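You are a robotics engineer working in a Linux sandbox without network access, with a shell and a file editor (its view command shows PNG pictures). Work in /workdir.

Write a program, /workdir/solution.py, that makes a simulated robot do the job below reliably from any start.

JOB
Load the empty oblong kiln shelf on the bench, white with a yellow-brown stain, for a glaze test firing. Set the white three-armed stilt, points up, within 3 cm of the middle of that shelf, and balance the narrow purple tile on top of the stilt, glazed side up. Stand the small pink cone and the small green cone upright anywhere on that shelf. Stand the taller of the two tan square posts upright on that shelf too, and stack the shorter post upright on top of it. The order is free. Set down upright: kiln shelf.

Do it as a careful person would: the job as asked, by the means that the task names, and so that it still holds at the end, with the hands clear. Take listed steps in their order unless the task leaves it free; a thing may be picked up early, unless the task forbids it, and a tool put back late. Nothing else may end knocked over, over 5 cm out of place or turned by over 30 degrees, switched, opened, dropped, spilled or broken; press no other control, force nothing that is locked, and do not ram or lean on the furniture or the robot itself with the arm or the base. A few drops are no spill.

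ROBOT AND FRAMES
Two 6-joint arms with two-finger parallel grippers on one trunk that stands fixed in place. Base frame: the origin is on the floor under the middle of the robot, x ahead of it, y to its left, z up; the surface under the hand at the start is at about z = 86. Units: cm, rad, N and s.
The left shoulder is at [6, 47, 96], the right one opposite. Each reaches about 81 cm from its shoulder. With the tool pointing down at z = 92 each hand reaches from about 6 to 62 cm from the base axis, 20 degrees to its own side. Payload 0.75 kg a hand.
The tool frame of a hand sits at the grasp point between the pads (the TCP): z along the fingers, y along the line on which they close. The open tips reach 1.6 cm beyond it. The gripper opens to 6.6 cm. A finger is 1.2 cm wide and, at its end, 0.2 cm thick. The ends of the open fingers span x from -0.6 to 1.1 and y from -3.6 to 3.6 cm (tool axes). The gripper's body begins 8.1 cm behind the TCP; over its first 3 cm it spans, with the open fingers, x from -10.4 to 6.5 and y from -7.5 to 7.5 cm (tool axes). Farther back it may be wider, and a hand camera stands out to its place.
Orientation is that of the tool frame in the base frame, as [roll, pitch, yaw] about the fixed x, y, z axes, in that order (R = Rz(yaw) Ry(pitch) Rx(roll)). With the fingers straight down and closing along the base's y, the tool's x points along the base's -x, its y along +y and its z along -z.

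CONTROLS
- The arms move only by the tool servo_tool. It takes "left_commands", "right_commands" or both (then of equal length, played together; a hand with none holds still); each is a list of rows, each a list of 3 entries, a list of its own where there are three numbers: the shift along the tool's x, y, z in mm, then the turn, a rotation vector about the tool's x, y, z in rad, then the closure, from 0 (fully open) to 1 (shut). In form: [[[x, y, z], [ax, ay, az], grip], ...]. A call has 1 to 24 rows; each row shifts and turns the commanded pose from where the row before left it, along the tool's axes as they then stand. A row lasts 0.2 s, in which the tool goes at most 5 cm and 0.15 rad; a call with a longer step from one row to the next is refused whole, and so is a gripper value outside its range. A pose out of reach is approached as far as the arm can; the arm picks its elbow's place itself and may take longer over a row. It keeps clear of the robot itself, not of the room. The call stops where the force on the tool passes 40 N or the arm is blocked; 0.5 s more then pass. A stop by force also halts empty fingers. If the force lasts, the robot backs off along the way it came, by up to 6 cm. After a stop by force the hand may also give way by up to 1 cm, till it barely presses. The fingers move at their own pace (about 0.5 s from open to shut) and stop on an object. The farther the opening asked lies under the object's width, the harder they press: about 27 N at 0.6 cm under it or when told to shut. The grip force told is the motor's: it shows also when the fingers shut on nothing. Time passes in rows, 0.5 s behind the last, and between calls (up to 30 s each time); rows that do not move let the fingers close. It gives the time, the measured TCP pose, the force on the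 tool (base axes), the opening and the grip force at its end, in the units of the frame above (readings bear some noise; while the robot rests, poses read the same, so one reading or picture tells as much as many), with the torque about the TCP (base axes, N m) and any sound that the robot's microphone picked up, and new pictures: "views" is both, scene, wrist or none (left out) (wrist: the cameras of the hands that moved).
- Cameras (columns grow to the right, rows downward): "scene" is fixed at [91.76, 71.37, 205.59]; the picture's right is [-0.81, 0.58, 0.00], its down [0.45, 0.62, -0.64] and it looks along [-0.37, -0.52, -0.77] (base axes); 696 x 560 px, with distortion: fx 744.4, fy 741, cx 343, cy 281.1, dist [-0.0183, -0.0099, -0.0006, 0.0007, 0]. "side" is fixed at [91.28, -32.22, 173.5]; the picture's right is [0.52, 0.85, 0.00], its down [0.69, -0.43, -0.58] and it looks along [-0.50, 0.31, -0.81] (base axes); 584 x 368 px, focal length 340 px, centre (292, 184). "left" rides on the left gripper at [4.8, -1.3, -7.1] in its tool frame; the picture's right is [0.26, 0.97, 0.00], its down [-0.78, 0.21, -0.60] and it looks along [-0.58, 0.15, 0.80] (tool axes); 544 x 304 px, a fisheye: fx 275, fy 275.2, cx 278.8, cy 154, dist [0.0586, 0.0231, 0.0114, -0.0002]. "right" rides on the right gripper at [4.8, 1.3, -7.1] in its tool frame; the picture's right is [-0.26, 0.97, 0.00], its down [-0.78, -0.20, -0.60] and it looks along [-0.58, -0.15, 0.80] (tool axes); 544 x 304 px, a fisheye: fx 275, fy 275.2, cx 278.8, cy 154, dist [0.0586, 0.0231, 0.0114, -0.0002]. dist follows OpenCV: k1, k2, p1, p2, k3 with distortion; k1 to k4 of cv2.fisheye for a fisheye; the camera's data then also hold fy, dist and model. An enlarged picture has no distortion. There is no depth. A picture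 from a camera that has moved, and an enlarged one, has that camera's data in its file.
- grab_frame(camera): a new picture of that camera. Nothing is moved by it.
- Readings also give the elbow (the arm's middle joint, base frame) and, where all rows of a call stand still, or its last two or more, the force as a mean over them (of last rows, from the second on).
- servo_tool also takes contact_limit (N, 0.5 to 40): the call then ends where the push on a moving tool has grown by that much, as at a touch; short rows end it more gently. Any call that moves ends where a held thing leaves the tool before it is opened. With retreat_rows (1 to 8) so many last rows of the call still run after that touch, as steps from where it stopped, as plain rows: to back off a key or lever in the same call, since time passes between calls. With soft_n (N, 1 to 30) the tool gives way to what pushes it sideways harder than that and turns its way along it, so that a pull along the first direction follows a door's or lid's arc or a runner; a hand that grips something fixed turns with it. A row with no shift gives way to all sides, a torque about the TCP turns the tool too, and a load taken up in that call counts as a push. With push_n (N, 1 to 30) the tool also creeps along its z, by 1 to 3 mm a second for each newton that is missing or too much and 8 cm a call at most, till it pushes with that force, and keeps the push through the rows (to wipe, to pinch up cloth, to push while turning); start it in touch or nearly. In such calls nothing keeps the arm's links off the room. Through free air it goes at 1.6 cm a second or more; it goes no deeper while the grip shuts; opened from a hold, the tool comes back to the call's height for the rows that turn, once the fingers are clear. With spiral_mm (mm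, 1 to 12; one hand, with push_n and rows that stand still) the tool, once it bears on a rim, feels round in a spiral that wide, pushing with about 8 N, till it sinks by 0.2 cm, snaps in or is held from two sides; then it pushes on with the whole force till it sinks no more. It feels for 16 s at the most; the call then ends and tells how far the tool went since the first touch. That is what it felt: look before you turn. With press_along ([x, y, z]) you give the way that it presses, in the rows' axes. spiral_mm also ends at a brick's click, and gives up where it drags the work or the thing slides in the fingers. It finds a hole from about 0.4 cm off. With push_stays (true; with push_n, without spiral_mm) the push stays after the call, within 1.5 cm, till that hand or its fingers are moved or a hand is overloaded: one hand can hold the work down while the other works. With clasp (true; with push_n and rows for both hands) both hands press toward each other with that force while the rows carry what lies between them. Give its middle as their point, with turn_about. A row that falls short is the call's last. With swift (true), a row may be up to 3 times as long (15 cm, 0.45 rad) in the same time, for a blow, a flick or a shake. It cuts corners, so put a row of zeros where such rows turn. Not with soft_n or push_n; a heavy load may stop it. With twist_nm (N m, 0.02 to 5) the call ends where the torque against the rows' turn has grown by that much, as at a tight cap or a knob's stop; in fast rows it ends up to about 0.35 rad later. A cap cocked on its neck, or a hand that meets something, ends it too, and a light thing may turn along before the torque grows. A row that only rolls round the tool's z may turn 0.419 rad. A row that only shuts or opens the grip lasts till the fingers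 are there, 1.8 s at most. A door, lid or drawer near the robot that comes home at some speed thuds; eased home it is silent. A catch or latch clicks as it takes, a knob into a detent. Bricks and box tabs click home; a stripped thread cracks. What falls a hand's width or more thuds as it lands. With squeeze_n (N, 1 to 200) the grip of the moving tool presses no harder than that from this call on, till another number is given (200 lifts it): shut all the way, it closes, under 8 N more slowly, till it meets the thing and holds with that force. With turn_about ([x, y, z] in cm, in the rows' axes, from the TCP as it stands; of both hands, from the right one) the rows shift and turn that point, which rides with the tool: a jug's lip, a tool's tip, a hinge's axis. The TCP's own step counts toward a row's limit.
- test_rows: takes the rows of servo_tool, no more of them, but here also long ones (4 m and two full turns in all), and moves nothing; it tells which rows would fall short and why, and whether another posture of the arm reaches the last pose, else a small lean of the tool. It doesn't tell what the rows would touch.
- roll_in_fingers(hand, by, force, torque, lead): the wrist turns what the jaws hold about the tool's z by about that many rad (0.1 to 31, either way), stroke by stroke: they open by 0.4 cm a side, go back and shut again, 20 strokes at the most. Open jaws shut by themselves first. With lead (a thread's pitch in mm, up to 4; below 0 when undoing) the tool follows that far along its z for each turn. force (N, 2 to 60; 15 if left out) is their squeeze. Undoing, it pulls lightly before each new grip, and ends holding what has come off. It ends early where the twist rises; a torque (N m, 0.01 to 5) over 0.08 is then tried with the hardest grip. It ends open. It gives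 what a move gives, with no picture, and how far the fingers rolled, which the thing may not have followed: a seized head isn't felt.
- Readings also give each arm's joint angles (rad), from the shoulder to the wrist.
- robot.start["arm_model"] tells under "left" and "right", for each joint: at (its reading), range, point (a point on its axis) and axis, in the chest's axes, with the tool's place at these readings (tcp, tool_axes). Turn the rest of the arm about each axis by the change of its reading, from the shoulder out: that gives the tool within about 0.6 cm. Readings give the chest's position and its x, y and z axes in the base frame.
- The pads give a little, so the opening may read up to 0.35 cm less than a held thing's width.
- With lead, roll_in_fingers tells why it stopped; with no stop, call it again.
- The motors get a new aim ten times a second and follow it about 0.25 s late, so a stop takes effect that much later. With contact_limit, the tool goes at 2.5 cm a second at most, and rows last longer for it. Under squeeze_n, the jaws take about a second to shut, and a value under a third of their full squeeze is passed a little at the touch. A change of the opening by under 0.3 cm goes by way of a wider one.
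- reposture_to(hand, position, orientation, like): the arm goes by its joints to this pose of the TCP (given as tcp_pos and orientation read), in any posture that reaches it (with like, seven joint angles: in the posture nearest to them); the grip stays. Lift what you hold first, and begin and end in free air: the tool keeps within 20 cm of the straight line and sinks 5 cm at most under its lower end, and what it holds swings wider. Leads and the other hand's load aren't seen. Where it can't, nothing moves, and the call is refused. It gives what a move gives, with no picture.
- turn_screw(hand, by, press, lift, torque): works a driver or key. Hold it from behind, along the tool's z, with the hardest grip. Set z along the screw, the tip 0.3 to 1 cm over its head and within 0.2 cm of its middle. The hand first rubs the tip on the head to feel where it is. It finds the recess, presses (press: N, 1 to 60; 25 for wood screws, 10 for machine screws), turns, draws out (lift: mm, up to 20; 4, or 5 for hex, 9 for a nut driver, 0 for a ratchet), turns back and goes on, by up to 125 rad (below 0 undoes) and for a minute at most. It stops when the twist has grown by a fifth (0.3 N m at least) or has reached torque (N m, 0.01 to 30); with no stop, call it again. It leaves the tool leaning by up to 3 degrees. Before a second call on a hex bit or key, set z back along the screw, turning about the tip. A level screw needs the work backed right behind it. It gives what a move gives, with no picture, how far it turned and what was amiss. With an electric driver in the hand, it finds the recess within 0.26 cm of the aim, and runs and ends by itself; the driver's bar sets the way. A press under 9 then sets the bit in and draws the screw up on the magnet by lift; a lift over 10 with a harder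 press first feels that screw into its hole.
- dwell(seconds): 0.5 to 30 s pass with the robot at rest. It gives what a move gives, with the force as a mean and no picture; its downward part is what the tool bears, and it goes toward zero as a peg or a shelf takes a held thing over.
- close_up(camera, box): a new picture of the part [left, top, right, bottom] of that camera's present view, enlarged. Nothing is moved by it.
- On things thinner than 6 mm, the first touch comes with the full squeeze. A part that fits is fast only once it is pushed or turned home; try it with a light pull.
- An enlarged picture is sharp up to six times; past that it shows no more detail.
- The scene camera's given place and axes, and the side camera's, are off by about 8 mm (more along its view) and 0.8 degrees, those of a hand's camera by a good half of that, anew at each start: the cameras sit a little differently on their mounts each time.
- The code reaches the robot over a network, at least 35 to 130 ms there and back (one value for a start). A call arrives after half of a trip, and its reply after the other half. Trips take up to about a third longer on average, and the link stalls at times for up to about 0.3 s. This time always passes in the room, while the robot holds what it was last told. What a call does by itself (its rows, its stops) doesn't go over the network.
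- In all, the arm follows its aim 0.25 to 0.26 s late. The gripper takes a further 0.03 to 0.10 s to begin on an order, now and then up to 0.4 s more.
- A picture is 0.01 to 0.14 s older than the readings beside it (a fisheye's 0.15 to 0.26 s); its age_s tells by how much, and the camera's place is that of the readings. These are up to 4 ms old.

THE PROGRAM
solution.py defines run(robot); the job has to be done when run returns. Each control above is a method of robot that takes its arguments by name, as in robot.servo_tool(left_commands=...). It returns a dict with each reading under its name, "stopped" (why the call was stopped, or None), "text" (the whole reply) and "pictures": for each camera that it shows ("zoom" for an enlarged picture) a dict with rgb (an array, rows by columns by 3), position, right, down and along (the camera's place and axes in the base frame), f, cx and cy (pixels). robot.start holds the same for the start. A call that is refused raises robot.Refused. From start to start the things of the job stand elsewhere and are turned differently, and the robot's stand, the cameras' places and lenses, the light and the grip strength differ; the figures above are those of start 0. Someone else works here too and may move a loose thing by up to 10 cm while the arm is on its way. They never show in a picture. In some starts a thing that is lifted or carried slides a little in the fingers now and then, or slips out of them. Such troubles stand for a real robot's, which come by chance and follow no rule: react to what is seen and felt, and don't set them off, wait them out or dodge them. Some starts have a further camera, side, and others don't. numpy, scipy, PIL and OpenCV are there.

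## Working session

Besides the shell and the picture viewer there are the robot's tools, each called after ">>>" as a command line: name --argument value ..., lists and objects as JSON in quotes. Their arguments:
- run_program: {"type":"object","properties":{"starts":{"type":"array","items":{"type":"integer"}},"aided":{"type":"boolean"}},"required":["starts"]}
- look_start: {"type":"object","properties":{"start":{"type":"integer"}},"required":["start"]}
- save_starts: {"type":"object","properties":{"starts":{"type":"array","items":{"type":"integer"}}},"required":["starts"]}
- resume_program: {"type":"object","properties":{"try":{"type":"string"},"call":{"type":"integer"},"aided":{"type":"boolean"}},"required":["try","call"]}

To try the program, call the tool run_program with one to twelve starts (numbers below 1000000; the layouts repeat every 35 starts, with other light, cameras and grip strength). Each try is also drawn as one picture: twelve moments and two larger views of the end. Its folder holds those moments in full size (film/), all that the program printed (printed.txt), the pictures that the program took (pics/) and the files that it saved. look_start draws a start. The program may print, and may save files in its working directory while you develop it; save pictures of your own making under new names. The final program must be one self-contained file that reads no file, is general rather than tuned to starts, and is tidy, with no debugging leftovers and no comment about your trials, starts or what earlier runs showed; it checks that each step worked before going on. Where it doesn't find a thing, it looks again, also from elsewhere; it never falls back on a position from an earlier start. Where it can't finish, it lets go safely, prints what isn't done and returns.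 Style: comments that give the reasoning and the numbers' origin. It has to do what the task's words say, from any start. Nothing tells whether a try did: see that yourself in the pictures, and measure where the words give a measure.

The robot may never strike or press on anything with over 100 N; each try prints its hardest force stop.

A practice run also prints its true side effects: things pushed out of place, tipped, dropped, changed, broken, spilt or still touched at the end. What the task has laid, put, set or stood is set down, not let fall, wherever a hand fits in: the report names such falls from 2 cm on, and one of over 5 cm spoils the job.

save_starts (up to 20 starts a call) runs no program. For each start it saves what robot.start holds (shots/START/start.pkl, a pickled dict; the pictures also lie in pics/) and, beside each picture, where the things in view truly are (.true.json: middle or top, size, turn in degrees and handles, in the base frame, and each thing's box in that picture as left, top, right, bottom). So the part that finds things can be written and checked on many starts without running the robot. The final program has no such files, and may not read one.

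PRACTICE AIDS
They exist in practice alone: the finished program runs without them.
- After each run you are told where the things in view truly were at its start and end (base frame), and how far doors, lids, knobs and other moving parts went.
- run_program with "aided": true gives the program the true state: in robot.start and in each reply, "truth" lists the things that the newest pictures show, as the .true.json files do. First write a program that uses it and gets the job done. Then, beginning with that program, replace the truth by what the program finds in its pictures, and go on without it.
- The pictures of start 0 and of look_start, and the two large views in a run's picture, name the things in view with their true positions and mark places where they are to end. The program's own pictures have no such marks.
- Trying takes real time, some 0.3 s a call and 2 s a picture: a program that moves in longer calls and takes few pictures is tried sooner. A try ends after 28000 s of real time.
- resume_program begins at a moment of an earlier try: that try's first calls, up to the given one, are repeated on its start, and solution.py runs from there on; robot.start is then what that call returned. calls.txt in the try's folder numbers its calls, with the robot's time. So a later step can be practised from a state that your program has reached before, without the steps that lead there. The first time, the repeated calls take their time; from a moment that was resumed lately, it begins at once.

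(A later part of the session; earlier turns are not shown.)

```bash
cd /workdir && cat dev/p8_world.py dev/pA_job.py
```

```text
# ---------------------------------------------------------------------------
# What is known of the bench
# ---------------------------------------------------------------------------

UPRIGHT = np.eye(4)
SUPPORT = {"tile": "stilt", "short post": "tall post"}
# A right fit scores 0.75 to 1, and a fit to anything else rarely above 0.55.
STILL_THERE, FOUND = 0.55, 0.68


class World:
    """The poses of the shelf and the things, kept up to date from the cameras."""

    def __init__(self, robot):
        self.robot = robot
        self.shelf = self.scene_frame = self.wood_map = self.coat_map = None
        self.things, self.last_seen = {}, {}

    def solids(self, *without):
        return [(SHAPES[name], frame) for name, frame in self.things.items() if name not in without]

    def on_shelf(self, points, margin=0.0):
        return (np.abs(apply(inverse(self.shelf), points)[..., :2]) < SHELF_HALF - margin).all(-1)

    def places(self, middle, radius):
        """Points of the bench and the shelf's top round the middle."""
        x, y = np.round(middle[:2])
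        grid = plane_grid(max(x - radius, 18), x + radius, y - radius, y + radius, BENCH_Z, 0.5).reshape(-1, 3)
        grid[self.on_shelf(grid), 2] = SHELF_Z
        return grid[np.linalg.norm(grid[:, :2] - middle[:2], axis=1) < radius]

    def set_tone(self, view):
        """Sets the wood's tone in this view, from the wood and the shelf's coat that it shows."""
        wood = self.wood_map.points[::10, ::10][self.wood_map.known[::10, ::10]]
        coat = apply(self.shelf, self.coat_map.points[::10, ::10].reshape(-1, 3))
        points = np.vstack([wood, coat])
        pixels = view.project(points)
        values = tones(sample(view.smooth, pixels[None])[0])
        values[len(wood):] -= [0.34, -0.125, -0.16]
        away = np.linalg.norm(points - view.frame[:3, 3], axis=1)
        seen = view.shows(pixels) & ((points - view.frame[:3, 3]) @ view.frame[:3, 2] > 2)
        near = seen & (away < away[seen].min(initial=1e3) + 30)
        view.wood = np.median(values[near], 0) if near.any() else tones(np.median(view.rgb, (0, 1)))

    def scene(self, middle=None, radius=14):
        """The scene camera's picture, or its close-up round a point; None if that is out of view."""
        if middle is None:
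            view = View(self.robot.grab_frame(camera="scene")["pictures"]["scene"])
        else:
            whole = View(self.robot.start["pictures"]["scene"])
            whole.frame = self.scene_frame
            centre, half = whole.project(middle), int(radius * whole.pixels_per_cm(middle))
            if not whole.shows(centre):
                return None
            corner = np.clip(centre - half, 0, whole.size - 2 * half).astype(int)
            reply = self.robot.close_up(camera="scene", box=[*corner.tolist(), *(corner + 2 * half).tolist()])
            view = View(reply["pictures"]["zoom"])
        view.frame = self.scene_frame
        self.set_tone(view)
        return view

    def sharp_scene(self):
        """The scene camera's whole view at three times its plain sharpness."""
        whole = View(self.robot.grab_frame(camera="scene")["pictures"]["scene"])
        size = (whole.size * 0.345).astype(int)
        corners = [((whole.size - size) * share).astype(int) for share in itertools.product((0, 0.5, 1), repeat=2)]
        return stitch(whole, [View(self.robot.close_up(
            camera="scene", box=[*corner.tolist(), *(corner + size).tolist()])["pictures"]["zoom"])
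            for corner in corners])

    def map_bench(self):
        """Finds the shelf and the things, and maps the markings of bench and shelf."""
        view = self.sharp_scene()
        rough = find_shelf(view)
        if rough is None:
            raise Trouble("the shelf is not in sight")
        self.shelf, share = fit_shelf(view, rough, level=True)
        if share < 0.4:
            raise Trouble("the shelf's border does not show")
        self.scene_frame, view.wood = view.frame, wood_tone(view)
        # Loose things are mostly in the strip before the shelves; the rest is searched if need be.
        places = self.places(np.array([40, 0]), 75)
        for where in (places[(places[:, 0] < 52) & (places[:, 2] == BENCH_Z)], places):
            for name in THINGS:
                if name not in self.things:
                    self.search(view, name, where)
        free = view.usable & ~self.covered(view)
        shelf = grow(silhouette(view, SHAPES["shelf"], self.shelf), 4)
        self.wood_map = PlaneMap(view, np.eye(4), (24, 100, -80, 80), BENCH_Z, free & ~shelf & bare_wood(view))
        self.coat_map = PlaneMap(view, self.shelf, (-23.8, 23.8, -11.7, 11.7), SHELF_HEIGHT, free)

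    def covered(self, view):
        mask = np.zeros(view.usable.shape, np.uint8)
        for shape, frame in self.solids():
            silhouette(view, shape, frame, mask)
        return grow(mask, 4)

    def look(self, arm, held=None):
        """A view from the hand. Where the maps tell its place, that corrects the arm's calibration."""
        view = arm.picture()
        believed, usable = view.frame, view.usable
        if held is not None:
            view.usable = usable & ~grow(silhouette(view, SHAPES[held.name], arm.tool() @ inverse(held.grasp.tool)), 8)
        # Before the first sighting the camera may be 5 cm and 7 degrees off, later hardly at all.
        spread = np.array([2, 2, 1, 0.05, 0.05, 0.05]) * [1, 0.6, 0.4, 0.2][min(len(arm.sightings), 3)]
        covariance = locate_camera(view, [
            (self.wood_map, np.eye(4), lambda v: v.usable & ~self.covered(v)
             & ~grow(silhouette(v, SHAPES["shelf"], self.shelf), 4)),
            (self.coat_map, self.shelf, lambda v: v.usable & ~self.covered(v))], self.shelf, self.solids(), spread)
        if covariance is not None and arm.mount is not None:
            # The camera's uncertain turn also shifts the tool, which lies some way before it.
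            tool = view.frame @ inverse(arm.mount)
            lever = np.eye(6)
            lever[:3, 3:] = np.cross(np.eye(3), tool[:3, 3] - view.frame[:3, 3]).T
            arm.calibrate(tool, lever @ covariance @ lever.T)
            believed = arm.tool() @ arm.mount
        view.frame = believed
        self.set_tone(view)
        view.usable = usable
        return view

    def note(self, name, frame):
        self.things[name] = self.last_seen[name] = frame

    def search(self, view, name, places):
        """Looks for a thing at those places; tells whether it is there."""
        others = self.solids(name)
        fits = [fit_thing(view, name, guess, others) for guess in guesses(view, name, UPRIGHT, places, 5)]
        for frame, quality, share in sorted(fits, key=lambda fit: -fit[1]):
            middle = apply(frame, SHAPES[name].core).mean(0)
            taken = any(shape.distance(apply(inverse(other), middle)) < 0.5 for shape, other in others)
            if quality > FOUND and share > 0.4 and not taken:
                self.note(name, frame)
                return True
        return False

    def check(self, view, name, finest=0.0, carried=()):
        """Whether a thing is still in its place; None if the view can't tell.

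        Its pose is corrected, unless by less than `finest` cm, which a coarse view can't judge.
        """
        known, others = self.things[name], self.solids(name) + list(carried)
        # From afar a cone looks much the same turned half round.
        starts = [known]
        if "cone" in name and not finest and known[2, 2] > 0.9:
            starts.append(known @ flat_pose(0, 0, 0, np.pi))
        frame, quality, share = max((fit_thing(view, name, start, others) for start in starts),
                                    key=lambda fit: fit[1])
        if share < 0.3:
            return None
        if quality > STILL_THERE and displacement(name, frame, known) >= finest:
            self.note(name, frame)
        return quality > STILL_THERE

    def refresh(self, view, names, finest=0.0, carried=()):
        """Checks those things, and looks round for any that is gone: it may have been moved by 10 cm."""
        for name in names:
            if name in self.things and self.check(view, name, finest, carried) is False:
                del self.things[name]
                self.search(view, name, self.places(self.last_seen[name][:3, 3], 13))

    def loaded(self, name):
        """Whether another thing lies on this one."""
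        frame = self.things[name]
        return any(np.linalg.norm((other - frame)[:2, 3]) < 2.5 and other[2, 3] > frame[2, 3] + 0.6
                   for other in self.things.values())

    def survey(self):
        """Checks everything with the scene camera, close up where the plain picture leaves a doubt."""
        view = self.scene()
        self.follow_shelf(view)
        for name in sorted(self.last_seen, key=lambda name: -self.last_seen[name][2, 3]):
            if name in self.things and (self.loaded(name) or self.check(view, name, 0.6) is not False):
                continue
            near = self.scene(self.last_seen[name][:3, 3] + 2 * UP)
            if near is not None and name in self.things:
                self.refresh(near, [name], 0.3)
            elif near is not None:
                self.search(near, name, self.places(self.last_seen[name][:3, 3], 13))

    def follow_shelf(self, view):
        """If the shelf has been pushed, moves it, and what is on it, to its new place."""
        frame, share = fit_shelf(view, self.shelf, self.solids())
        rough = find_shelf(view) if share < 0.5 else None
        if rough is not None:
            # The search knows no difference between the shelf's two ends; the map does.
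            flipped = abs(wrap(yaw_of(rough) - yaw_of(self.shelf))) > np.pi / 2
            frame, share = fit_shelf(view, rough @ flat_pose(0, 0, 0, np.pi * flipped), self.solids())
        if share >= 0.5 and displacement("shelf", frame, self.shelf) > 0.5:
            for name, thing in list(self.things.items()):
                if self.on_shelf(thing[:3, 3]):
                    self.note(name, frame @ inverse(self.shelf) @ thing)
            self.shelf = frame


def displacement(name, frame, other):
    """The farthest that any corner of the thing lies from its place in the other pose."""
    corners = SHAPES[name].corners
    return np.linalg.norm(apply(frame, corners) - apply(other, corners), axis=1).max()


# ---------------------------------------------------------------------------
# The job
# ---------------------------------------------------------------------------

TRAVEL_SPEED, CARRY_SPEED = 22.0, 11.0      # cm/s
# Between the fingers a thing can slide along the tool's x and z and swing about its y, little else.
IN_THE_HAND = [0.8, 0.15, 0.8, 0.03, 0.25, 0.03]
# Vantage points high over the strip of loose things: reach, bearing inward, heading beside it, lean.
VANTAGES = [(38, 0.75, 0, 0.2), (45, 0.95, -0.9, 0.5), (58, 0.6, 0.2, 0.6), (44, 0.3, 0.8, 0.3),
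            (52, 1.05, 0, 0.3), (33, 0.2, 0, 0), (33, 1.15, -0.6, 0)]


def vantage(arm, reach, bearing, heading, lean, height=106):
    """The posture with the tool that far out from the shoulder; angles count toward the other arm."""
    inward = -np.sign(arm.chain.shoulder[1])
    place = arm.chain.shoulder[:2] + reach * np.array([np.cos(bearing), inward * np.sin(bearing)])
    return arm.chain.backward(pose(tool_turn(inward * (bearing + heading), lean), [*place, height]))


def parked(arm):
    """High and to the side, short of the bench's edge, where the arm hides nothing."""
    return vantage(arm, 27, -1.0, 0, 0, 116)


class Job:
    def __init__(self, robot):
        self.world = World(robot)
        self.arms = [Arm(robot, "left"), Arm(robot, "right")]
        self.held = None        # the plan for the thing in the hand

    def travel(self, arm, goal):
        legs = free_path(self.world, arm, goal)
        if legs is None:
            raise Trouble(f"the {arm.name} arm has no free way")
        for leg in legs:
            arm.follow(leg, TRAVEL_SPEED)

    def park(self, arm):
        """Up and in first, then round."""
        goal = parked(arm)
        if np.abs(arm.q - goal).max() > 0.15:
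            drawn_in = np.r_[arm.q[0], goal[1:]]
            if self.world.shelf is None:
                arm.follow(np.linspace(arm.q, drawn_in, 20), TRAVEL_SPEED)
            else:
                self.travel(arm, drawn_in)
            arm.follow(np.linspace(arm.q, goal, 20), TRAVEL_SPEED)

    def calibrate(self, arm):
        """Looks from high up till three postures have told the arm's errors."""
        arm.open_to(OPEN)
        for place in VANTAGES:
            self.travel(arm, vantage(arm, *place))
            self.world.look(arm)
            if len(arm.sightings) >= 3:
                return
        raise Trouble(f"the {arm.name} hand's camera can't tell where it is")

    def watch(self, arm):
        """A look from the hand, which corrects the things near it. Any that has been moved is trouble."""
        world = self.world
        view = world.look(arm, self.held)
        before = dict(world.things)
        near = [name for name, frame in before.items() if np.linalg.norm((frame - arm.tool())[:2, 3]) < 14]
        carried = [] if self.held is None else [(SHAPES[self.held.name], self.in_hand())]
        world.refresh(view, [name for name in near if not world.loaded(name)], carried=carried)
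        for name in near:
            if name not in world.things or np.linalg.norm((world.things[name] - before[name])[:3, 3]) > 1.2:
                raise Trouble(f"the {name} is not where it was")
        return view

    def opening_for(self, arm, name, frame, grasp):
        """As wide as the neighbours allow, so that a hand that strays doesn't brush the thing."""
        def cost(room):
            return access_cost(self.world, arm, name, frame, (frame @ grasp.tool)[None], opening(grasp.width, room))[0]
        return opening(grasp.width, min((ROOM_TO_LEAVE, ROOM_TO_PICK, 1.2), key=lambda room: cost(room) + 1 / room))

    def pick(self, plan):
        world, arm, name, grasp = self.world, plan.arm, plan.name, plan.grasp

        def short_of(distance):
            tool = world.things[name] @ grasp.tool
            way = (withdrawn(name, world.things[name], tool) - tool)[:3, 3]
            return shifted(tool, way * min(distance / np.linalg.norm(way), 1))

        self.travel(arm, arm.posture(short_of(np.inf)))
        self.watch(arm)
        arm.open_to(self.opening_for(arm, name, world.things[name], grasp))
        arm.move(short_of(np.inf))
        arm.move(short_of(1.8), within=0.25)
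        self.watch(arm)
        arm.move(short_of(0), 3.0, 0.12, 4)
        tool = arm.tool()
        arm.open_to(0)
        # The pads give by up to 0.35 cm.
        if not -0.5 < arm.gap - grasp.width < 0.3:
            raise Trouble(f"the fingers did not close on the {name}")
        self.held = plan._replace(grasp=Grasp(inverse(world.things.pop(name)) @ tool, grasp.width))
        arm.move(shifted(tool, hover_height(name) * UP), 4.0)

    def in_hand(self):
        """Where the held thing is."""
        return self.held.arm.tool() @ inverse(self.held.grasp.tool)

    def watch_held(self):
        """Like watch, and sees how the thing now sits in the fingers."""
        arm, name, grasp = self.held.arm, self.held.name, self.held.grasp
        view = self.watch(arm)
        frame, quality, share = fit_thing(view, name, self.in_hand(), (), IN_THE_HAND,
                                          arm.tool() @ pose(np.eye(3), PINCH))
        # Where the fingers hide most of it, a fit can drift; then only a clear gain counts.
        unmoved = fit_thing(view, name, self.in_hand(), reaches=())[1]
        if quality > STILL_THERE and (share > 0.3 or quality > unmoved + 0.35):
            self.held = self.held._replace(grasp=Grasp(inverse(frame) @ arm.tool(), grasp.width))
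        self.world.last_seen[name] = self.in_hand()

    def put(self):
        world, arm, name = self.world, self.held.arm, self.held.name
        self.watch_held()
        goal = self.held.goal
        path, _ = carry_path(world, arm, name, self.held.grasp, self.in_hand(), goal)
        if path is None:
            raise Trouble(f"there is no way for the {name}")
        # A goal on another thing follows that thing as the pictures correct it.
        support = SUPPORT.get(name) if goal[2, 3] > SHELF_Z + 0.5 else None
        seat = goal if support is None else inverse(world.things[support]) @ goal

        def over(height):
            place = seat if support is None else world.things[support] @ seat
            return shifted(place, height * UP) @ self.held.grasp.tool

        arm.follow(path, CARRY_SPEED, 2)
        self.watch_held()
        arm.move(over(hover_height(name)), within=0.2)
        if support is not None:
            self.watch_held()
        arm.move(over(0.5), 3.0, 0.15)
        arm.move(over(-0.06), 1.5, 0.1, 2)
        grasp, frame = self.held.grasp, over(0) @ inverse(self.held.grasp.tool)
        arm.open_to(self.opening_for(arm, name, frame, grasp))
        self.held = None
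        world.note(name, frame)
        arm.move(withdrawn(name, frame, arm.tool()), 5.0, 1.0)
        self.watch(arm)

    def done(self, name):
        world = self.world
        if name not in world.things or world.things[name][2, 2] < np.cos(5 * DEG):
            return False
        place = world.things[name][:3, 3]
        if name in SUPPORT:
            support = SUPPORT[name]
            return (self.done(support) and world.loaded(support)
                    and np.linalg.norm((place - world.things[support][:3, 3])[:2]) < 1.2)
        if name == "stilt":
            # The middle of its outline is 0.6 cm off its hub, and that too must be within the 3 cm.
            return np.linalg.norm((place - world.shelf[:3, 3])[:2]) < 2.2
        return bool(world.on_shelf(place, 2.2)) and abs(place[2] - SHELF_Z) < 0.5

    def next_plan(self):
        for name in THINGS:
            if name in self.world.things and not self.done(name) and (name not in SUPPORT or self.done(SUPPORT[name])):
                plan = plan_thing(self.world, self.arms, name)
                if np.isfinite(plan.cost):
                    return plan
        return None

    def step(self):
        """Does the next thing that is to be done; False if there is none."""
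        if self.held is not None:
            self.put()
            return True
        for arm in self.arms:
            self.park(arm)
        if self.world.wood_map is None:
            self.world.map_bench()
        for arm in self.arms:
            if len(arm.sightings) < 3:
                self.calibrate(arm)
                self.park(arm)
        self.world.survey()
        plan = self.next_plan()
        if plan is not None:
            self.pick(plan)
        return plan is not None

    def recover(self):
        """After trouble: keeps a thing that is still held, else opens the hand and raises it."""
        if self.held is not None and self.held.arm.gap < self.held.grasp.width - 0.6:
            self.world.last_seen[self.held.name] = self.in_hand()
            self.held = None
        for arm in self.arms:
            if self.held is None and apply(arm.tool(), PINCH)[2] < 102:
                if arm.grip == 1:
                    arm.open_to(min(arm.gap + 1.6, OPEN))
                way = UP - arm.tool()[:3, 2]
                arm.move(shifted(arm.tool(), 6 * way / way[2]), 5.0, 1.0)


def run(robot):
    job = Job(robot)
    troubles = 0
    while troubles < 6:
        try:
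            if not job.step():
                break
        except Trouble as trouble:
            print(f"Looking again, as {trouble}.")
            troubles += 1
            job.recover()
    left = [name for name in THINGS if not job.done(name)]
    print("Not done: " + ", ".join(left) + "." if left else "The shelf is loaded.")
```

```bash
cd /workdir && cat dev/p9_plan.py dev/dbg.py
```

```text
# ---------------------------------------------------------------------------
# Planning. Every choice has a cost, about 1 for a mild drawback and infinite for what can't be done.
# ---------------------------------------------------------------------------

Grasp = namedtuple("Grasp", "tool width")                   # the tool's pose in the thing's frame
Plan = namedtuple("Plan", "cost arm name grasp goal")
# Beyond 50 degrees a camera housing would touch the bench.
LEANS = np.array([-35, -25, -12, 0, 10, 20, 28, 35, 41, 46, 50]) * DEG
# How far each finger stands off the thing on the way in, and after letting go.
ROOM_TO_PICK, ROOM_TO_LEAVE = 0.8, 0.45
# The stilt's points are 4.85 cm apart, too far for the 1.9 cm tile, which therefore lies across the
# hub between them: square to one arm and 0.55 cm toward it, which leaves 0.6 cm to the nearest points.
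TILE_ON_STILT = [flat_pose(0, 0, ARM_TOP + 0.12, k * 120 * DEG) @ flat_pose(0.55, 0, 0, np.pi / 2) for k in range(3)]
SEATS = {"tile": np.array(TILE_ON_STILT), "short post": flat_pose(0, 0, SHAPES["tall post"].height, 0)[None]}
BENCH_SOLID = Shape([box(-50, 150, -150, 150, -20, 0)], spacing=50)
SHELF_SOLID = Shape([box(-25, 25, -12.5, 12.5, 0, SHELF_HEIGHT)], spacing=0.6)
# How high things are carried: friction lets the hand stray by up to 1 cm on its way.
LIFT = 1.5


@functools.cache
def grasps(name):
    """The ways to hold an upright thing: tool poses in its frame, widths and costs."""
    if name == "stilt":
        # By an arm. Holding it far out puts the hub beyond the fingers, which adds reach.
        holds = [(*rot([0, 0, k * 120 * DEG])[:2, 0] * r, 0.3, k * 120 * DEG + turn, 1.2, cost)
                 for k in range(3) for r, cost in ((2.1, 0), (2.7, 0.2)) for turn in (0, np.pi)]
    elif name == "tile":
        # Off the middle, the fingers miss the stilt's points, but the tile's weight twists them.
        holds = [(x, 0, 0.3, turn, 1.9, (x / 4) ** 2) for x in np.arange(-4.8, 4.9, 1.2) for turn in (0, np.pi)]
    elif "cone" in name:
        # By the plate, as the spike would snap.
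        holds = [(0, 0, 0.2, k * np.pi / 2, 3.4 if k % 2 else 2.6, 0.2 * (k % 2)) for k in range(4)]
    else:
        # Above the centre of mass, so that the post hangs straight, with a good length to spare.
        shape = SHAPES[name]
        holds = [(0, 0, shape.height * 0.62, k * np.pi / 2, 2 * shape.corners[:, 0].max(), 0) for k in range(4)]
    tools, widths, costs = [], [], []
    for (x, y, z, heading, width, cost), lean in itertools.product(holds, LEANS):
        # Leaning lowers one end of the fingertips' edges.
        pinch, turn = [x, y, max(z, 0.2 + 0.48 * abs(np.sin(lean)))], tool_turn(heading, lean)
        tools.append(pose(turn, pinch - turn @ PINCH))
        widths.append(round(width, 1))
        costs.append(cost + ((lean - 0.1) / 0.6) ** 2)
    return np.array(tools), np.array(widths), np.array(costs)


def opening(width, room):
    return round(min(width + 2 * room, OPEN), 1)


def withdrawn(name, frames, tools):
    """The tool drawn off the thing, half back along the fingers and half upward, till it is well above."""
    top = (frames[..., 2, :3] @ SHAPES[name].corners.T).max(-1) + frames[..., 2, 3]
    way = UP - tools[..., :3, 2]
    rise = np.maximum(top + 2.5 - (tools[..., :3, :3] @ PINCH + tools[..., :3, 3])[..., 2], 5.5)
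    return poses(tools[..., :3, :3], tools[..., :3, 3] + way * (rise / way[..., 2])[..., None])


def posture_cost(arm, q):
    """Keeps off the joints' ends, off a straight wrist, where the rolls swing wildly, and off a straight
    elbow: below 0.7 rad its friction reads as a force of 40 N and stops the arm."""
    waist, shoulder, elbow, forearm, wrist, roll = np.moveaxis(q, -1, 0)
    inside = ((q > arm.chain.limits[:, 0] + 0.1) & (q < arm.chain.limits[:, 1] - 0.1)).all(-1)
    fine = inside & (np.abs(waist) < 2) & (elbow > 0.68) & (elbow < 2.8) & (np.abs(forearm) < 2.2) & (wrist > 0.25)
    cost = (np.interp(elbow, [0.68, 0.8, 1.15], [7, 1.5, 0]) + np.interp(wrist, [0.25, 0.6], [1.5, 0])
            + 0.3 * forearm ** 2 + 0.1 * roll ** 2)
    return np.where(fine, cost, np.inf)


def gap_between(shape, frames, solids):
    """For each of the shape's poses, roughly the least distance to the solids, up to 4 cm."""
    gaps = np.full(len(frames), 4.0)
    for other, frame in solids:
        relative = inverse(frame) @ frames
        turn, place = relative[:, :3, :3], relative[:, None, :3, 3]
        near = shape.distance((other.middle - place) @ turn)[:, 0] < other.radius + gaps
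        if near.any():
            turn, place = turn[near], place[near]
            gaps[near] = np.min([gaps[near], other.distance(shape.skin @ turn.transpose(0, 2, 1) + place).min(1),
                                 shape.distance((other.skin - place) @ turn).min(1)], 0)
    return gaps


def room(arm, tools, gap, solids):
    """For each pose of the tool, the least distance of hand and forearm to the solids and the arm itself."""
    hand = hand_shape(gap)
    gaps = gap_between(hand, tools, solids)
    _, elbow, wrist = arm.chain.forward(arm.posture(tools) + arm.offsets)
    shoulder = np.broadcast_to(arm.chain.shoulder, elbow.shape)

    def along(a, b, last=1.0):
        return apply(arm.base, a[:, None] + np.linspace(0, last, 9)[:, None] * (b - a)[:, None])

    forearm = along(elbow, wrist)
    for shape, frame in solids:
        gaps = np.minimum(gaps, shape.distance(apply(inverse(frame), forearm)).min(1) - 3.2)
    # The arm's own parts as rows of balls: the foot, the upper arm and the forearm short of the wrist.
    # Their places are exactly known, so room there counts threefold.
    for balls, radius in ((along(shoulder - 12 * UP, shoulder), 7.5), (along(shoulder, elbow), 4.5),
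                          (along(elbow, wrist, 0.64), 2.2)):
        local = (balls - tools[:, None, :3, 3]) @ tools[:, :3, :3]
        gaps = np.minimum(gaps, 3 * (hand.distance(local).min(1) - radius))
    return gaps


def tightness(gaps):
    return np.where(gaps > 0.3, np.interp(gaps, [0.3, 0.8, 2.5], [3, 1, 0]), np.inf)


def grounds(world):
    return [(BENCH_SOLID, flat_pose(0, 0, BENCH_Z, 0)), (SHELF_SOLID, world.shelf)]


def access_cost(world, arm, name, frames, tools, gap):
    """The cost of the hand's way between holding the thing in each pose and being drawn off it."""
    away = withdrawn(name, frames, tools)
    cost = np.where(np.isfinite(posture_cost(arm, arm.posture(away))), 0.0, np.inf)
    for share in (0, 0.2, 0.5, 1):
        some = np.isfinite(cost)
        stage = tools[some] + share * (away[some] - tools[some])
        cost[some] = np.maximum(cost[some], tightness(room(arm, stage, gap, world.solids(name))))
        if share in (0, 1):
            cost[some] += np.where(gap_between(hand_shape(gap), stage, grounds(world)) > 0, 0, np.inf)
    return cost


def pick_costs(world, arm, name):
    """What each grasp costs where the thing now is."""
    tools, widths, costs = grasps(name)
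    frame = world.things[name]
    costs = costs + posture_cost(arm, arm.posture(frame @ tools))
    for width in np.unique(widths):
        some = np.isfinite(costs) & (widths == width)
        if some.any():
            costs[some] += access_cost(world, arm, name, frame, frame @ tools[some],
                                       opening(width, ROOM_TO_PICK))
    return costs


def hover_height(name):
    """How high over its goal a thing arrives: the tile has to pass the stilt's points."""
    return LIFT + 1.0 * (name == "tile")


def reach_costs(arm, name, goals, tools):
    """The cost of the arm's posture for each goal (rows) and grasp (columns)."""
    placed = goals[:, None] @ tools
    placed[..., 2, 3] += hover_height(name) / 2
    return posture_cost(arm, arm.posture(placed))


def all_turns(name, frames, costs):
    """The poses with all their look-alikes, which differ in where a given hold puts the hand."""
    count = SHAPES[name].symmetry
    alike = poses(turns(2, np.arange(count) * 2 * np.pi / count), np.zeros(3))
    return (frames[:, None] @ alike).reshape(-1, 4, 4), np.repeat(costs, count)


def spread_out(world, name, points, yaws):
    """Poses at those points that leave room round the thing, and the cost of their crowding."""
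    nearest = np.full(len(points), 20.0)
    for shape, frame in world.solids(name):
        nearest = np.minimum(nearest, np.linalg.norm(points[:, None, :2] - apply(frame, shape.skin)[:, :2], axis=-1).min(1))
    free = nearest - np.linalg.norm(SHAPES[name].corners[:, :2], axis=1).max()
    frames = poses(turns(2, yaws), points[free > 1.5, None]).reshape(-1, 4, 4)
    return frames, np.repeat(np.interp(free[free > 1.5], [1.5, 4, 9], [3, 1, 0]), len(yaws))


def goals_for(world, name):
    """The poses in which a thing may end, and their costs."""
    if name in SUPPORT:
        frames = world.things[SUPPORT[name]] @ SEATS[name]
        return frames, np.zeros(len(frames))
    yaws = np.arange(0, 360 / SHAPES[name].symmetry, 15) * DEG
    if name == "stilt":
        # Up to 1.6 of the 3 cm allowed may be spent on reach; the rest is left for errors.
        spots = np.vstack([[0, 0, SHELF_HEIGHT], ring(0.8, SHELF_HEIGHT, 8), ring(1.6, SHELF_HEIGHT, 12)])
        frames, costs = spread_out(world, name, apply(world.shelf, spots), yaws)
        return frames, costs + 0.6 * ((frames[:, :2, 3] - world.shelf[:2, 3]) ** 2).sum(1)
    # Well inside the rim, and outside the circle that the tile may sweep round the middle.
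    spots = plane_grid(-21, 21.1, -8.75, 8.8, SHELF_HEIGHT, 1.75).reshape(-1, 3)
    frames, costs = spread_out(world, name, apply(world.shelf, spots[np.abs(spots[:, 0]) > 12]), yaws)
    local = np.abs(apply(inverse(world.shelf), frames[:, :3, 3]))
    costs += np.interp((SHELF_HALF - local[:, :2]).min(1), [3.5, 5.5], [0.5, 0])
    return frames, costs + np.interp(local[:, 0], [12, 16], [1, 0])


def follow_up_costs(world, arms, name, goals):
    """For each goal of the stilt or the tall post, the cost of then setting its load on it."""
    load = next((load for load in SUPPORT if SUPPORT[load] == name), None)
    if load is None:
        return np.zeros(len(goals))
    (tools, widths, plain), (seats, _) = grasps(load), all_turns(load, SEATS[load], 0)
    fit = tightness(gap_between(hand_shape(opening(widths[0], ROOM_TO_LEAVE)), (seats[:, None] @ tools).reshape(-1, 4, 4),
                                [(SHAPES[name], UPRIGHT)])).reshape(len(seats), -1)
    best = np.full(len(goals), 30.0)
    for arm in arms:
        # A grasp that can't be had now can still be had by setting the load down on the way.
        costs = np.minimum(pick_costs(world, arm, load), plain + 6) if load in world.things else plain
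        for seat, tight in zip(seats, fit):
            some = np.isfinite(tight + costs)
            best = np.minimum(best, (reach_costs(arm, load, goals @ seat, tools[some]) + (tight + costs)[some]).min(1))
    return best - best.min()


def level_routes(start, end):
    """The thing's poses, about 1.5 cm or 8 degrees apart, along the straight way and along bows beside it."""
    a, b = start[:3, 3], end[:3, 3]
    length = np.linalg.norm((b - a)[:2])
    across = np.cross(UP, b - a) / (length + 1e-6)
    turn = wrap(yaw_of(end @ inverse(start)))
    bows = [(0, 0)] + list(itertools.product((-8, 8, -16, 16), (0, -0.7, 0.7))) * int(length > 8)
    # The roll joint may allow only the long way round.
    for total in (turn, turn - 2 * np.pi * np.sign(turn)):
        tilt = rotvec(rot([0, 0, -total]) @ end[:3, :3] @ start[:3, :3].T)
        share = np.linspace(0, 1, int(max(length / 1.3, abs(total) / 0.14)) + 3)
        turned = turns(2, total * share) @ Rotation.from_rotvec(np.outer(share, tilt)).as_matrix() @ start[:3, :3]
        for width, skew in bows:
            aside = width * (np.sin(np.pi * share) + skew / 2 * np.sin(2 * np.pi * share))
            yield poses(turned, a + np.outer(share, b - a) + np.outer(aside, across))


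def drivable(arm, q):
    """Whether the arm can go along those postures without stretching more than at their ends."""
    return (q[:, 2].min() > min(q[[0, -1], 2].min(), 0.8) - 0.04 and q[:, 4].min() > 0.2
            and np.abs(np.diff(q, axis=0)).max() < 0.5
            and ((q > arm.chain.limits[:, 0] + 0.06) & (q < arm.chain.limits[:, 1] - 0.06)).all())


def margins(frames, end_gaps, margin):
    """The room that a path must keep: the margin, or less near its ends, which are as tight as they are."""
    away = np.linalg.norm(frames[:, None, :2, 3] - frames[[0, -1], :2, 3], axis=-1)
    return np.minimum((end_gaps - 0.15 + 0.08 * away).min(1), margin)


def carry_path(world, arm, name, grasp, start, goal):
    """The postures that carry a lifted thing to just over its goal, and what that way costs.

    It keeps as low as all else allows, so that a thing that slips has little way to fall.
    """
    end = shifted(goal, hover_height(name) * UP)
    solids = world.solids(name) + grounds(world)

    def gaps(frames):
        return np.minimum(gap_between(SHAPES[name], frames, solids),
                          room(arm, frames @ grasp.tool, grasp.width, solids))

    end_gaps, best = gaps(np.array([start, end])), (None, np.inf)
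    for frames in level_routes(start, end):
        run = np.r_[0, np.cumsum(np.linalg.norm(np.diff(frames[:, :2, 3], axis=0), axis=1))]
        detour = 0.04 * (run[-1] - np.linalg.norm((end - start)[:2, 3]))
        if detour > best[1] - 0.3 or not drivable(arm, arm.posture(frames @ grasp.tool)):
            continue
        need, blocked = margins(frames, end_gaps, 1.35), np.ones(len(frames), bool)
        for height in BENCH_Z + LIFT + np.array([0, 2.2, 3.3, 5, 6.5, 8.5, 10.5, 12.4, 15, 18, 22]):
            if blocked.any():
                frames[blocked, 2, 3] = height
                blocked[blocked] = gaps(frames[blocked]) < need[blocked]
        # Steps in height become steep ramps, and the ends are joined straight up and down.
        frames[[0, -1], 2, 3] = start[2, 3], end[2, 3]
        frames[:, 2, 3] = (frames[:, 2, 3] - 2 * np.abs(run - run[:, None])).max(1)
        frames = np.concatenate([np.linspace(start, frames[0], 4), frames[1:-1], np.linspace(frames[-1], end, 4)])
        q = arm.posture(frames @ grasp.tool)
        over = (frames[:, 2, 3] - SHELF_Z - LIFT).clip(0)
        cost = detour + 0.012 * over.sum() + 0.15 * max(over.max() - over[[0, -1]].max(), 0)
        if not blocked.any() and cost < best[1] and drivable(arm, q):
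            best = (q, cost)
    return best


def best_put(world, arm, name, start, holds, goals):
    """The cheapest plan to take a lifted thing from the start to one of the goals with one of the holds."""
    (tools, widths, hold_costs), (frames, goal_costs) = holds, all_turns(name, *goals)
    usable = np.isfinite(hold_costs)
    tools, widths, hold_costs = tools[usable], widths[usable], hold_costs[usable]
    way = np.linalg.norm(frames[:, :3, 3] - start[:3, 3], axis=1)
    costs = (goal_costs + 0.03 * way)[:, None] + hold_costs + reach_costs(arm, name, frames, tools)
    order = np.argsort(costs, axis=None)[:min(np.isfinite(costs).sum(), 1500)]
    best, tried = Plan(np.inf, arm, name, None, None), np.zeros(len(tools))
    # Collisions are dear to test, so the choices are tested in batches, the cheapest first.
    for first in range(0, len(order), 150):
        goal, hold = np.unravel_index(order[first:first + 150], costs.shape)
        total = costs[goal, hold]
        if total[0] > best.cost - 0.5:
            break
        for width in np.unique(widths[hold]):
            some = widths[hold] == width
            total[some] += access_cost(world, arm, name, frames[goal[some]], frames[goal[some]] @ tools[hold[some]],
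                                       opening(width, ROOM_TO_LEAVE))
        for i in np.argsort(total):
            # A hold that has been tried twice would do little better with another goal.
            if total[i] < best.cost - 0.5 and tried[hold[i]] < max(2, 8 // len(tools)) and tried.sum() < 12:
                tried[hold[i]] += 1
                grasp = Grasp(tools[hold[i]], widths[hold[i]])
                cost = total[i] + carry_path(world, arm, name, grasp, start, frames[goal[i]])[1]
                if cost < best.cost:
                    best = Plan(cost, arm, name, grasp, frames[goal[i]])
    return best


def plan_move(world, arms, name, goals):
    tools, widths, _ = grasps(name)
    start = shifted(world.things[name], hover_height(name) * UP)
    return min((best_put(world, arm, name, start, (tools, widths, pick_costs(world, arm, name)), goals)
                for arm in arms), key=lambda plan: plan.cost)


def final_goals(world, arms, name):
    frames, costs = goals_for(world, name)
    return frames, costs + follow_up_costs(world, arms, name, frames)


def spare_goals(world, name):
    """Poses on free bench before the shelves, where a thing can wait for another grasp."""
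    size = np.linalg.norm(SHAPES[name].corners[:, :2], axis=1).max()
    points = plane_grid(25.5 + size / 2, 50 - size, -48, 48, BENCH_Z, 4).reshape(-1, 3)
    return spread_out(world, name, points[~world.on_shelf(points, -size - 2)],
                      np.arange(0, 360 / SHAPES[name].symmetry, 30) * DEG)


def relay_goals(world, arms, name, goals):
    """The spare poses, each with the cost of going on from there to one of the goals."""
    frames, costs = spare_goals(world, name)
    (tools, _, plain), (ends, end_costs) = grasps(name), all_turns(name, *goals)
    onward = np.full(len(frames), np.inf)
    for arm in arms:
        finish = (reach_costs(arm, name, ends, tools) + end_costs[:, None]).min(0) + plain
        some = np.argsort(finish)[:30]
        onward = np.minimum(onward, (reach_costs(arm, name, frames, tools[some]) + finish[some]).min(1))
    return frames, costs + onward


def plan_thing(world, arms, name):
    """A plan that takes the thing to its goal or, if that is much dearer, to a place on the way."""
    goals = final_goals(world, arms, name)
    if not len(goals[0]):
        return Plan(np.inf, None, name, None, None)
    plan = plan_move(world, arms, name, goals)
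    if plan.cost > 8:
        relay = plan_move(world, arms, name, relay_goals(world, arms, name, goals))
        if relay.cost < plan.cost:
            later = copy.copy(world)
            later.things = {**world.things, name: relay.goal}
            if plan_move(later, arms, name, goals).cost + 4 < plan.cost:
                return relay
    return plan


def free_path(world, arm, goal):
    """Postures, leg by leg, that take the empty hand to the goal posture; None if all ways are shut."""
    solids = world.solids() + grounds(world)
    # Swinging the shoulder back raises the hand from any posture.
    for first, second in sorted(itertools.product((0, 0.12, 0.25, 0.45), repeat=2), key=sum):
        stops = ([arm.q] + [arm.q - first * np.eye(6)[1]] * (first > 0)
                 + [goal - second * np.eye(6)[1]] * (second > 0) + [goal])
        legs = [np.linspace(a, b, int(np.abs(b - a).max() / 0.04) + 2) for a, b in zip(stops, stops[1:])]
        tools = arm.tool(np.concatenate(legs))
        gaps = room(arm, tools, round(arm.gap, 1), solids)
        if (gaps >= margins(tools, gaps[[0, -1]], 3.0)).all():
            return legs
    return None




# ======== development logging (not part of the final program) ========
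import pickle, time, traceback, os
_LOG = open('log.txt', 'w'); _T0 = time.time(); _S = dict(t=0.0, truth={}, n=0, calls=0, pics=0, job=None)
_NAMES = {'kiln stilt': 'stilt', 'liner tile': 'tile', 'firing cone': 'pink cone', 'guard cone': 'green cone', 'kiln post': 'tall post', 'short kiln post': 'short post', 'half kiln shelf': 'shelf'}
np.set_printoptions(precision=2, suppress=True, linewidth=200)
def log(*a):
    print('%6.1f' % _S['t'], *a, file=_LOG, flush=True)
class _Spy:
    def __init__(self, robot): self.r = robot; self.start = robot.start; self.Refused = robot.Refused; self.see(robot.start)
    def see(self, r):
        _S['t'] = r.get('time_s', _S['t'])
        for t in r.get('truth') or []:
            if t['name'] in _NAMES and 'centre' in t:
                n = _NAMES[t['name']]; c = np.array(t.get('centre', t.get('top'))); old = _S['truth'].get(n)
                if old is None or np.abs(c - old[0]).max() > 0.15 or abs(t.get('yaw', 0) - old[1]) > 2:
                    log('      TRUTH', n, c, 'y%s t%s' % (t.get('yaw'), t.get('tilt')), 'foot', t['foot_top_z'][0])
                    _S['truth'][n] = (c, t.get('yaw', 0))
    def __getattr__(self, k):
        def f(**kw):
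            r = getattr(self.r, k)(**kw); _S['calls'] += 1; _S['pics'] += len(r.get('pictures') or {}); self.see(r)
            if r.get('stopped') or 'out of reach' in r['text'] or 'sound' in r['text'].lower():
                log('  CALL', _S['calls'], k, repr(r['text'][:900]))
            return r
        return f
def _wrap(obj, name, after):
    old = getattr(obj, name) if not isinstance(obj, dict) else obj[name]
    def new(*a, **k):
        t = time.process_time(); r = old(*a, **k); after(r, time.process_time() - t, *a, **k); return r
    if isinstance(obj, dict): obj[name] = new
    else: setattr(obj, name, new)
def _draw(view, shape, frame, im, col):
    p = view.project(apply(frame, shape.points[shape.visible(apply(inverse(frame), view.frame[:3, 3]))]))
    for q in p.clip(-1e4, 1e4): cv2.circle(im, (int(q[0] * 8), int(q[1] * 8)), 6, col, -1, cv2.LINE_AA, 3)
def _keep(view, tag):
    job = _S['job']; _S['n'] += 1
    d = dict(rgb=cv2.imencode('.png', view.rgb.clip(0, 255).astype(np.uint8))[1], usable=np.packbits(view.usable), frame=view.frame, focal=view.focal, centre=view.centre, lens=view.lens, dist=view.dist, wood=view.wood,
             things=dict(job.world.things), shelf=job.world.shelf, tag=tag, call=_S['calls'],
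             held=None if job.held is None else (job.held.name, job.in_hand(), job.held.arm.tool()))
    pickle.dump(d, open('v%03d.pkl' % _S['n'], 'wb')); return 'v%03d' % _S['n']
def _pp(f): return '(%.2f %.2f %.2f y%.0f%s)' % (*f[:3, 3], yaw_of(f) / DEG, '' if f[2, 2] > 0.9999 else ' t%.1f' % (np.arccos(min(f[2, 2], 1)) / DEG))
_oc = Arm.calibrate
def _cal(self, tool, cov):
    d = difference(tool, self.tool()); _oc(self, tool, cov)
    _S['cal'] = 'was off %s %s deg sd %.2f' % (d[:3], d[3:] / DEG, np.sqrt(np.trace(cov[:3, :3])))
Arm.calibrate = _cal
_wrap(World, 'look', lambda v, t, w, arm, *a: log('  look', arm.name, _keep(v, 'look'), 'c%d' % _S['calls'], _S.pop('cal', 'NOT LOCATED'), '' if arm.mount is not None else 'NO MOUNT'))
_wrap(World, 'scene', lambda v, t, w, *a: v is not None and log('  scene', _keep(v, 'scene'), 'c%d' % _S['calls'], *a))
_wrap(World, 'map_bench', lambda r, t, w: log('map %.0fs' % t, 'shelf', _pp(w.shelf), *[n + _pp(f) for n, f in w.things.items()]))
_wrap(World, 'search', lambda r, t, w, v, n, p: log('   search', n, r and _pp(w.things[n]), '%.1fs' % t))
_ofit = fit_thing
def fit_thing(view, name, frame, *a, **k):
    r = _ofit(view, name, frame, *a, **k)
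    if k.get('reaches') == (): _S['unmoved'] = r[1]
    else: _S['fit'] = max(_S.get('fit', (0, 0)), (r[1], r[2]))
    return r
_ochk = World.check
def _chk(self, view, name, *a, **k):
    old = self.things[name]; _S.pop('fit', None); r = _ochk(self, view, name, *a, **k); new = self.things[name]; d = difference(new, old)
    if r is not True or view.lens is None or np.abs(d).max() > 1e-6: log('   check', name, r, 'q%.2f s%.2f' % _S['fit'], d[:3], '%.1f' % (d[5] / DEG))
    return r
World.check = _chk
_owh = Job.watch_held
def _wh(self):
    old = self.held.grasp.tool; _owh(self); new = self.held.grasp.tool; P = pose(np.eye(3), PINCH)
    d = difference(inverse(P) @ inverse(new) @ old @ P, np.eye(4))
    log('   in hand q%.2f s%.2f' % _S['fit'], 'u%.2f' % _S['unmoved'], d[:3], d[3:] / DEG, 'gap', self.held.arm.gap, _pp(self.in_hand()))
Job.watch_held = _wh
_wrap(Job, 'watch', lambda *a: _S.pop('fit', None))
_omv = Arm.move
def _mv(self, tool, *a, **k):
    c = _S['calls']; _omv(self, tool, *a, **k)
    log('  move', self.name, apply(tool, PINCH), 'first', _S.get('first'), 'miss', self.miss(tool), '%.1f deg' % (np.linalg.norm(difference(tool, self.tool())[3:]) / DEG), 'calls', _S['calls'] - c, 'lead', (self.lead * 1000).round())
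Arm.move = _mv
_ofo = Arm.follow
def _fo(self, path, speed, rest=0):
    _ofo(self, path, speed, rest)
    if 8 < speed < 15: log('  follow', self.name, speed, 'miss', self.miss(self.tool(path[-1])), 'q', self.q)
    else: _S['first'] = self.miss(self.tool(path[-1]))
Arm.follow = _fo
_wrap(Arm, 'open_to', lambda r, t, arm, g: log('  gap', g, '->', arm.gap, 'c%d' % _S['calls']))
_wrap(globals(), 'plan_thing', lambda p, t, w, arms, n: log('PLAN', n, '%.1f' % p.cost, '%.0fs' % t, *([] if p.goal is None else [p.arm.name, _pp(w.things[n]), '->', _pp(p.goal), 'lean %.0f' % (np.arcsin(-p.grasp.tool[2, 0]) / DEG), 'at', apply(p.grasp.tool, PINCH), 'c%d' % _S['calls']])))
_oinit = Job.__init__
def _init(self, robot): _S['job'] = self; _oinit(self, robot)
Job.__init__ = _init
_otr = Trouble.__init__
def _tr(self, *a): log('TROUBLE', *a, 'c%d' % _S['calls']); _otr(self, *a)
Trouble.__init__ = _tr
_S['joints'] = []
_opl = Arm.play
def _pl(self, postures, rest):
    q0 = self.q.copy(); _opl(self, postures, rest)
    _S['joints'].append(dict(arm=self.name, aim=self.chain.backward(self.told), q=self.q.copy(), q0=q0, goal=np.array(postures[-1]), way=self.way.copy(), lead=self.lead.copy(), rest=rest, n=len(postures), held=_S['job'].held and _S['job'].held.name, z=apply(self.tool(), PINCH)[2], t=_S['t']))
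Arm.play = _pl
_run = run
def run(robot):
    try: _run(_Spy(robot))
    except Exception:
        log(traceback.format_exc()); print(traceback.format_exc()[-700:])
    w = _S['job'].world; pickle.dump(_S['joints'], open('joints.pkl', 'wb'))
    if w.shelf is not None: log('END shelf', _pp(w.shelf), *[n + _pp(f) for n, f in w.things.items()])
    print('sim %.0f real %.0f cpu %.0f calls %d pics %d' % (_S['t'], time.time() - _T0, time.process_time(), _S['calls'], _S['pics']))
```

```bash
cd /workdir && ls runs && cat dev/ed.py dev/show.py && cat dev/devu.py | head -80 && ls dev | tr '\n' ' '
```

```text
003_start3
004_start0
005_start0
005_start12
005_start26
005_start3
006_start11
006_start20
006_start21
006_start29
006_start31
006_start7
007_start19
007_start20
007_start32
007_start5
008_start1
008_start19
008_start26
008_start30
009_start1
009_start19
009_start26
009_start30
009_start9
010_start105
010_start142
010_start179
010_start216
010_start253
010_start290
010_start327
010_start364
010_start401
010_start438
def sub(p,*pairs):
    p='/workdir/dev/'+p; s=open(p).read()
    for a,b in pairs:
        assert a in s,(p,a); s=s.replace(a,b)
    open(p,'w').write(s)
def between(p,a,b,new):
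    p='/workdir/dev/'+p; s=open(p).read(); i=s.index(a); j=len(s) if b is None else s.index(b,i+1)
    open(p,'w').write(s[:i]+new+s[j:])
from devu import *
ims=[overlay(sys.argv[1],int(n)) for n in sys.argv[2:]]
ims=[cv2.resize(i,(480,int(480*i.shape[0]/i.shape[1])),interpolation=cv2.INTER_AREA) if len(ims)>2 else i for i in ims]
h=max(i.shape[0] for i in ims); w=max(i.shape[1] for i in ims)
save(sheet([np.pad(i,((0,h-i.shape[0]),(0,w-i.shape[1]),(0,0))) for i in ims],min(3,len(ims))))
import sys; sys.path.insert(0,'/workdir/dev')
from lib import *
import pickle,time,json,glob
np.set_printoptions(precision=2,suppress=True,linewidth=170)
NAMES={'kiln stilt':'stilt','liner tile':'tile','firing cone':'pink cone','guard cone':'green cone','kiln post':'tall post','short kiln post':'short post'}
def truth_poses(things):
    o={}
    for t in things:
        if t['name']=='half kiln shelf' and 'top' in t: o['shelf']=flat_pose(*t['top'][:2],86,t['yaw']*DEG)
        if t['name'] in NAMES:
            F=flat_pose(*t['centre'][:2],t['foot_top_z'][0],t['yaw']*DEG)
            if t['name']=='kiln stilt': F=F@flat_pose(-0.59,0,0,0)
            o[NAMES[t['name']]]=F
    return o
def shot(s):
    d=pickle.load(open(f'/workdir/shots/{s}/start.pkl','rb')); tt=[]
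    for f in glob.glob(f'/workdir/shots/{s}/pics/*.true.json'): tt+=json.load(open(f))['things']
    return d,truth_poses(tt)
def draw(view,shape,frame,im,col=(0,255,0)):
    p=view.project(apply(frame,shape.points[shape.visible(apply(inverse(frame),view.frame[:3,3]))]))
    for q in p.clip(-1e4,1e4): cv2.circle(im,(int(q[0]*8),int(q[1]*8)),6,col,-1,cv2.LINE_AA,3)
def u8(v): return np.ascontiguousarray(v.rgb.clip(0,255).astype(np.uint8))
def save(im,f='/workdir/dev/v.png'): cv2.imwrite(f,im[...,::-1])
def sheet(ims,n):
    ims=list(ims)+[np.zeros_like(ims[0])]*(-len(ims)%n)
    return np.vstack([np.hstack(ims[i:i+n]) for i in range(0,len(ims),n)])
SETS=(5,7,11,19,20,21,29,31,32)
def load_set(s):
    D=pickle.load(open(f'/workdir/dev/set{s}.pkl','rb'))
    for v in [D['scene'],D['whole']]+D['wrist']: v.rgb=v.rgb.astype(np.float32); v.smooth=blur(v.rgb,0.8); v.wood=wood_tone(v) if v.shows(v.project(plane_grid(26,50,-60,60,86,0.7))).sum()>50 else None
    return D
def load_view(run,n):
    d=pickle.load(open(glob.glob(f'/workdir/runs/{run}')[0]+'/v%03d.pkl'%n,'rb')); v=View.__new__(View)
    v.rgb=cv2.imdecode(d['rgb'],1).astype(np.float32); v.size=np.array(v.rgb.shape[1::-1]); v.smooth=blur(v.rgb,0.8)
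    v.usable=np.unpackbits(d['usable'])[:v.size.prod()].reshape(v.rgb.shape[:2])>0
    for k in ('frame','focal','centre','lens','dist','wood'): setattr(v,k,d[k])
    return v,d
def overlay(run,n):
    v,d=load_view(run,n); im=u8(v)
    for k,f in d['things'].items(): draw(v,SHAPES[k],f,im)
    if d['held']: draw(v,SHAPES[d['held'][0]],d['held'][1],im,(255,0,0))
    cv2.putText(im,str(n),(5,20),0,0.7,(255,255,0),2); return im
an1.py an10.py an11.py an12.py an13.py an14.py an15.py an16.py an17.py an18.py an19.py an2.py an20.py an21.py an22.py an23.py an24.py an25.py an26.py an3.py an4.py an5.py an6.py an7.py an8.py an9.py build.sh cal19.pkl cal20.pkl cal32.pkl cal5.pkl dbg.py devu.py ed.py exp1.py exp2.py exp3.py kin.py lib.py loc11.pkl loc20.pkl loc21.pkl loc29.pkl loc31.pkl loc7.pkl mkset.py mont.py o1.txt o2.txt p0_base.py p1_view.py p2_shapes.py p3_shelf.py p4_map.py p5_find.py p6_chain.py p7_arm.py p8_world.py p9_plan.py pA_job.py set11.pkl set19.pkl set20.pkl set21.pkl set29.pkl set31.pkl set32.pkl set5.pkl set7.pkl show.py tab.py top.py truthcam.py v.png vis0.py 
```

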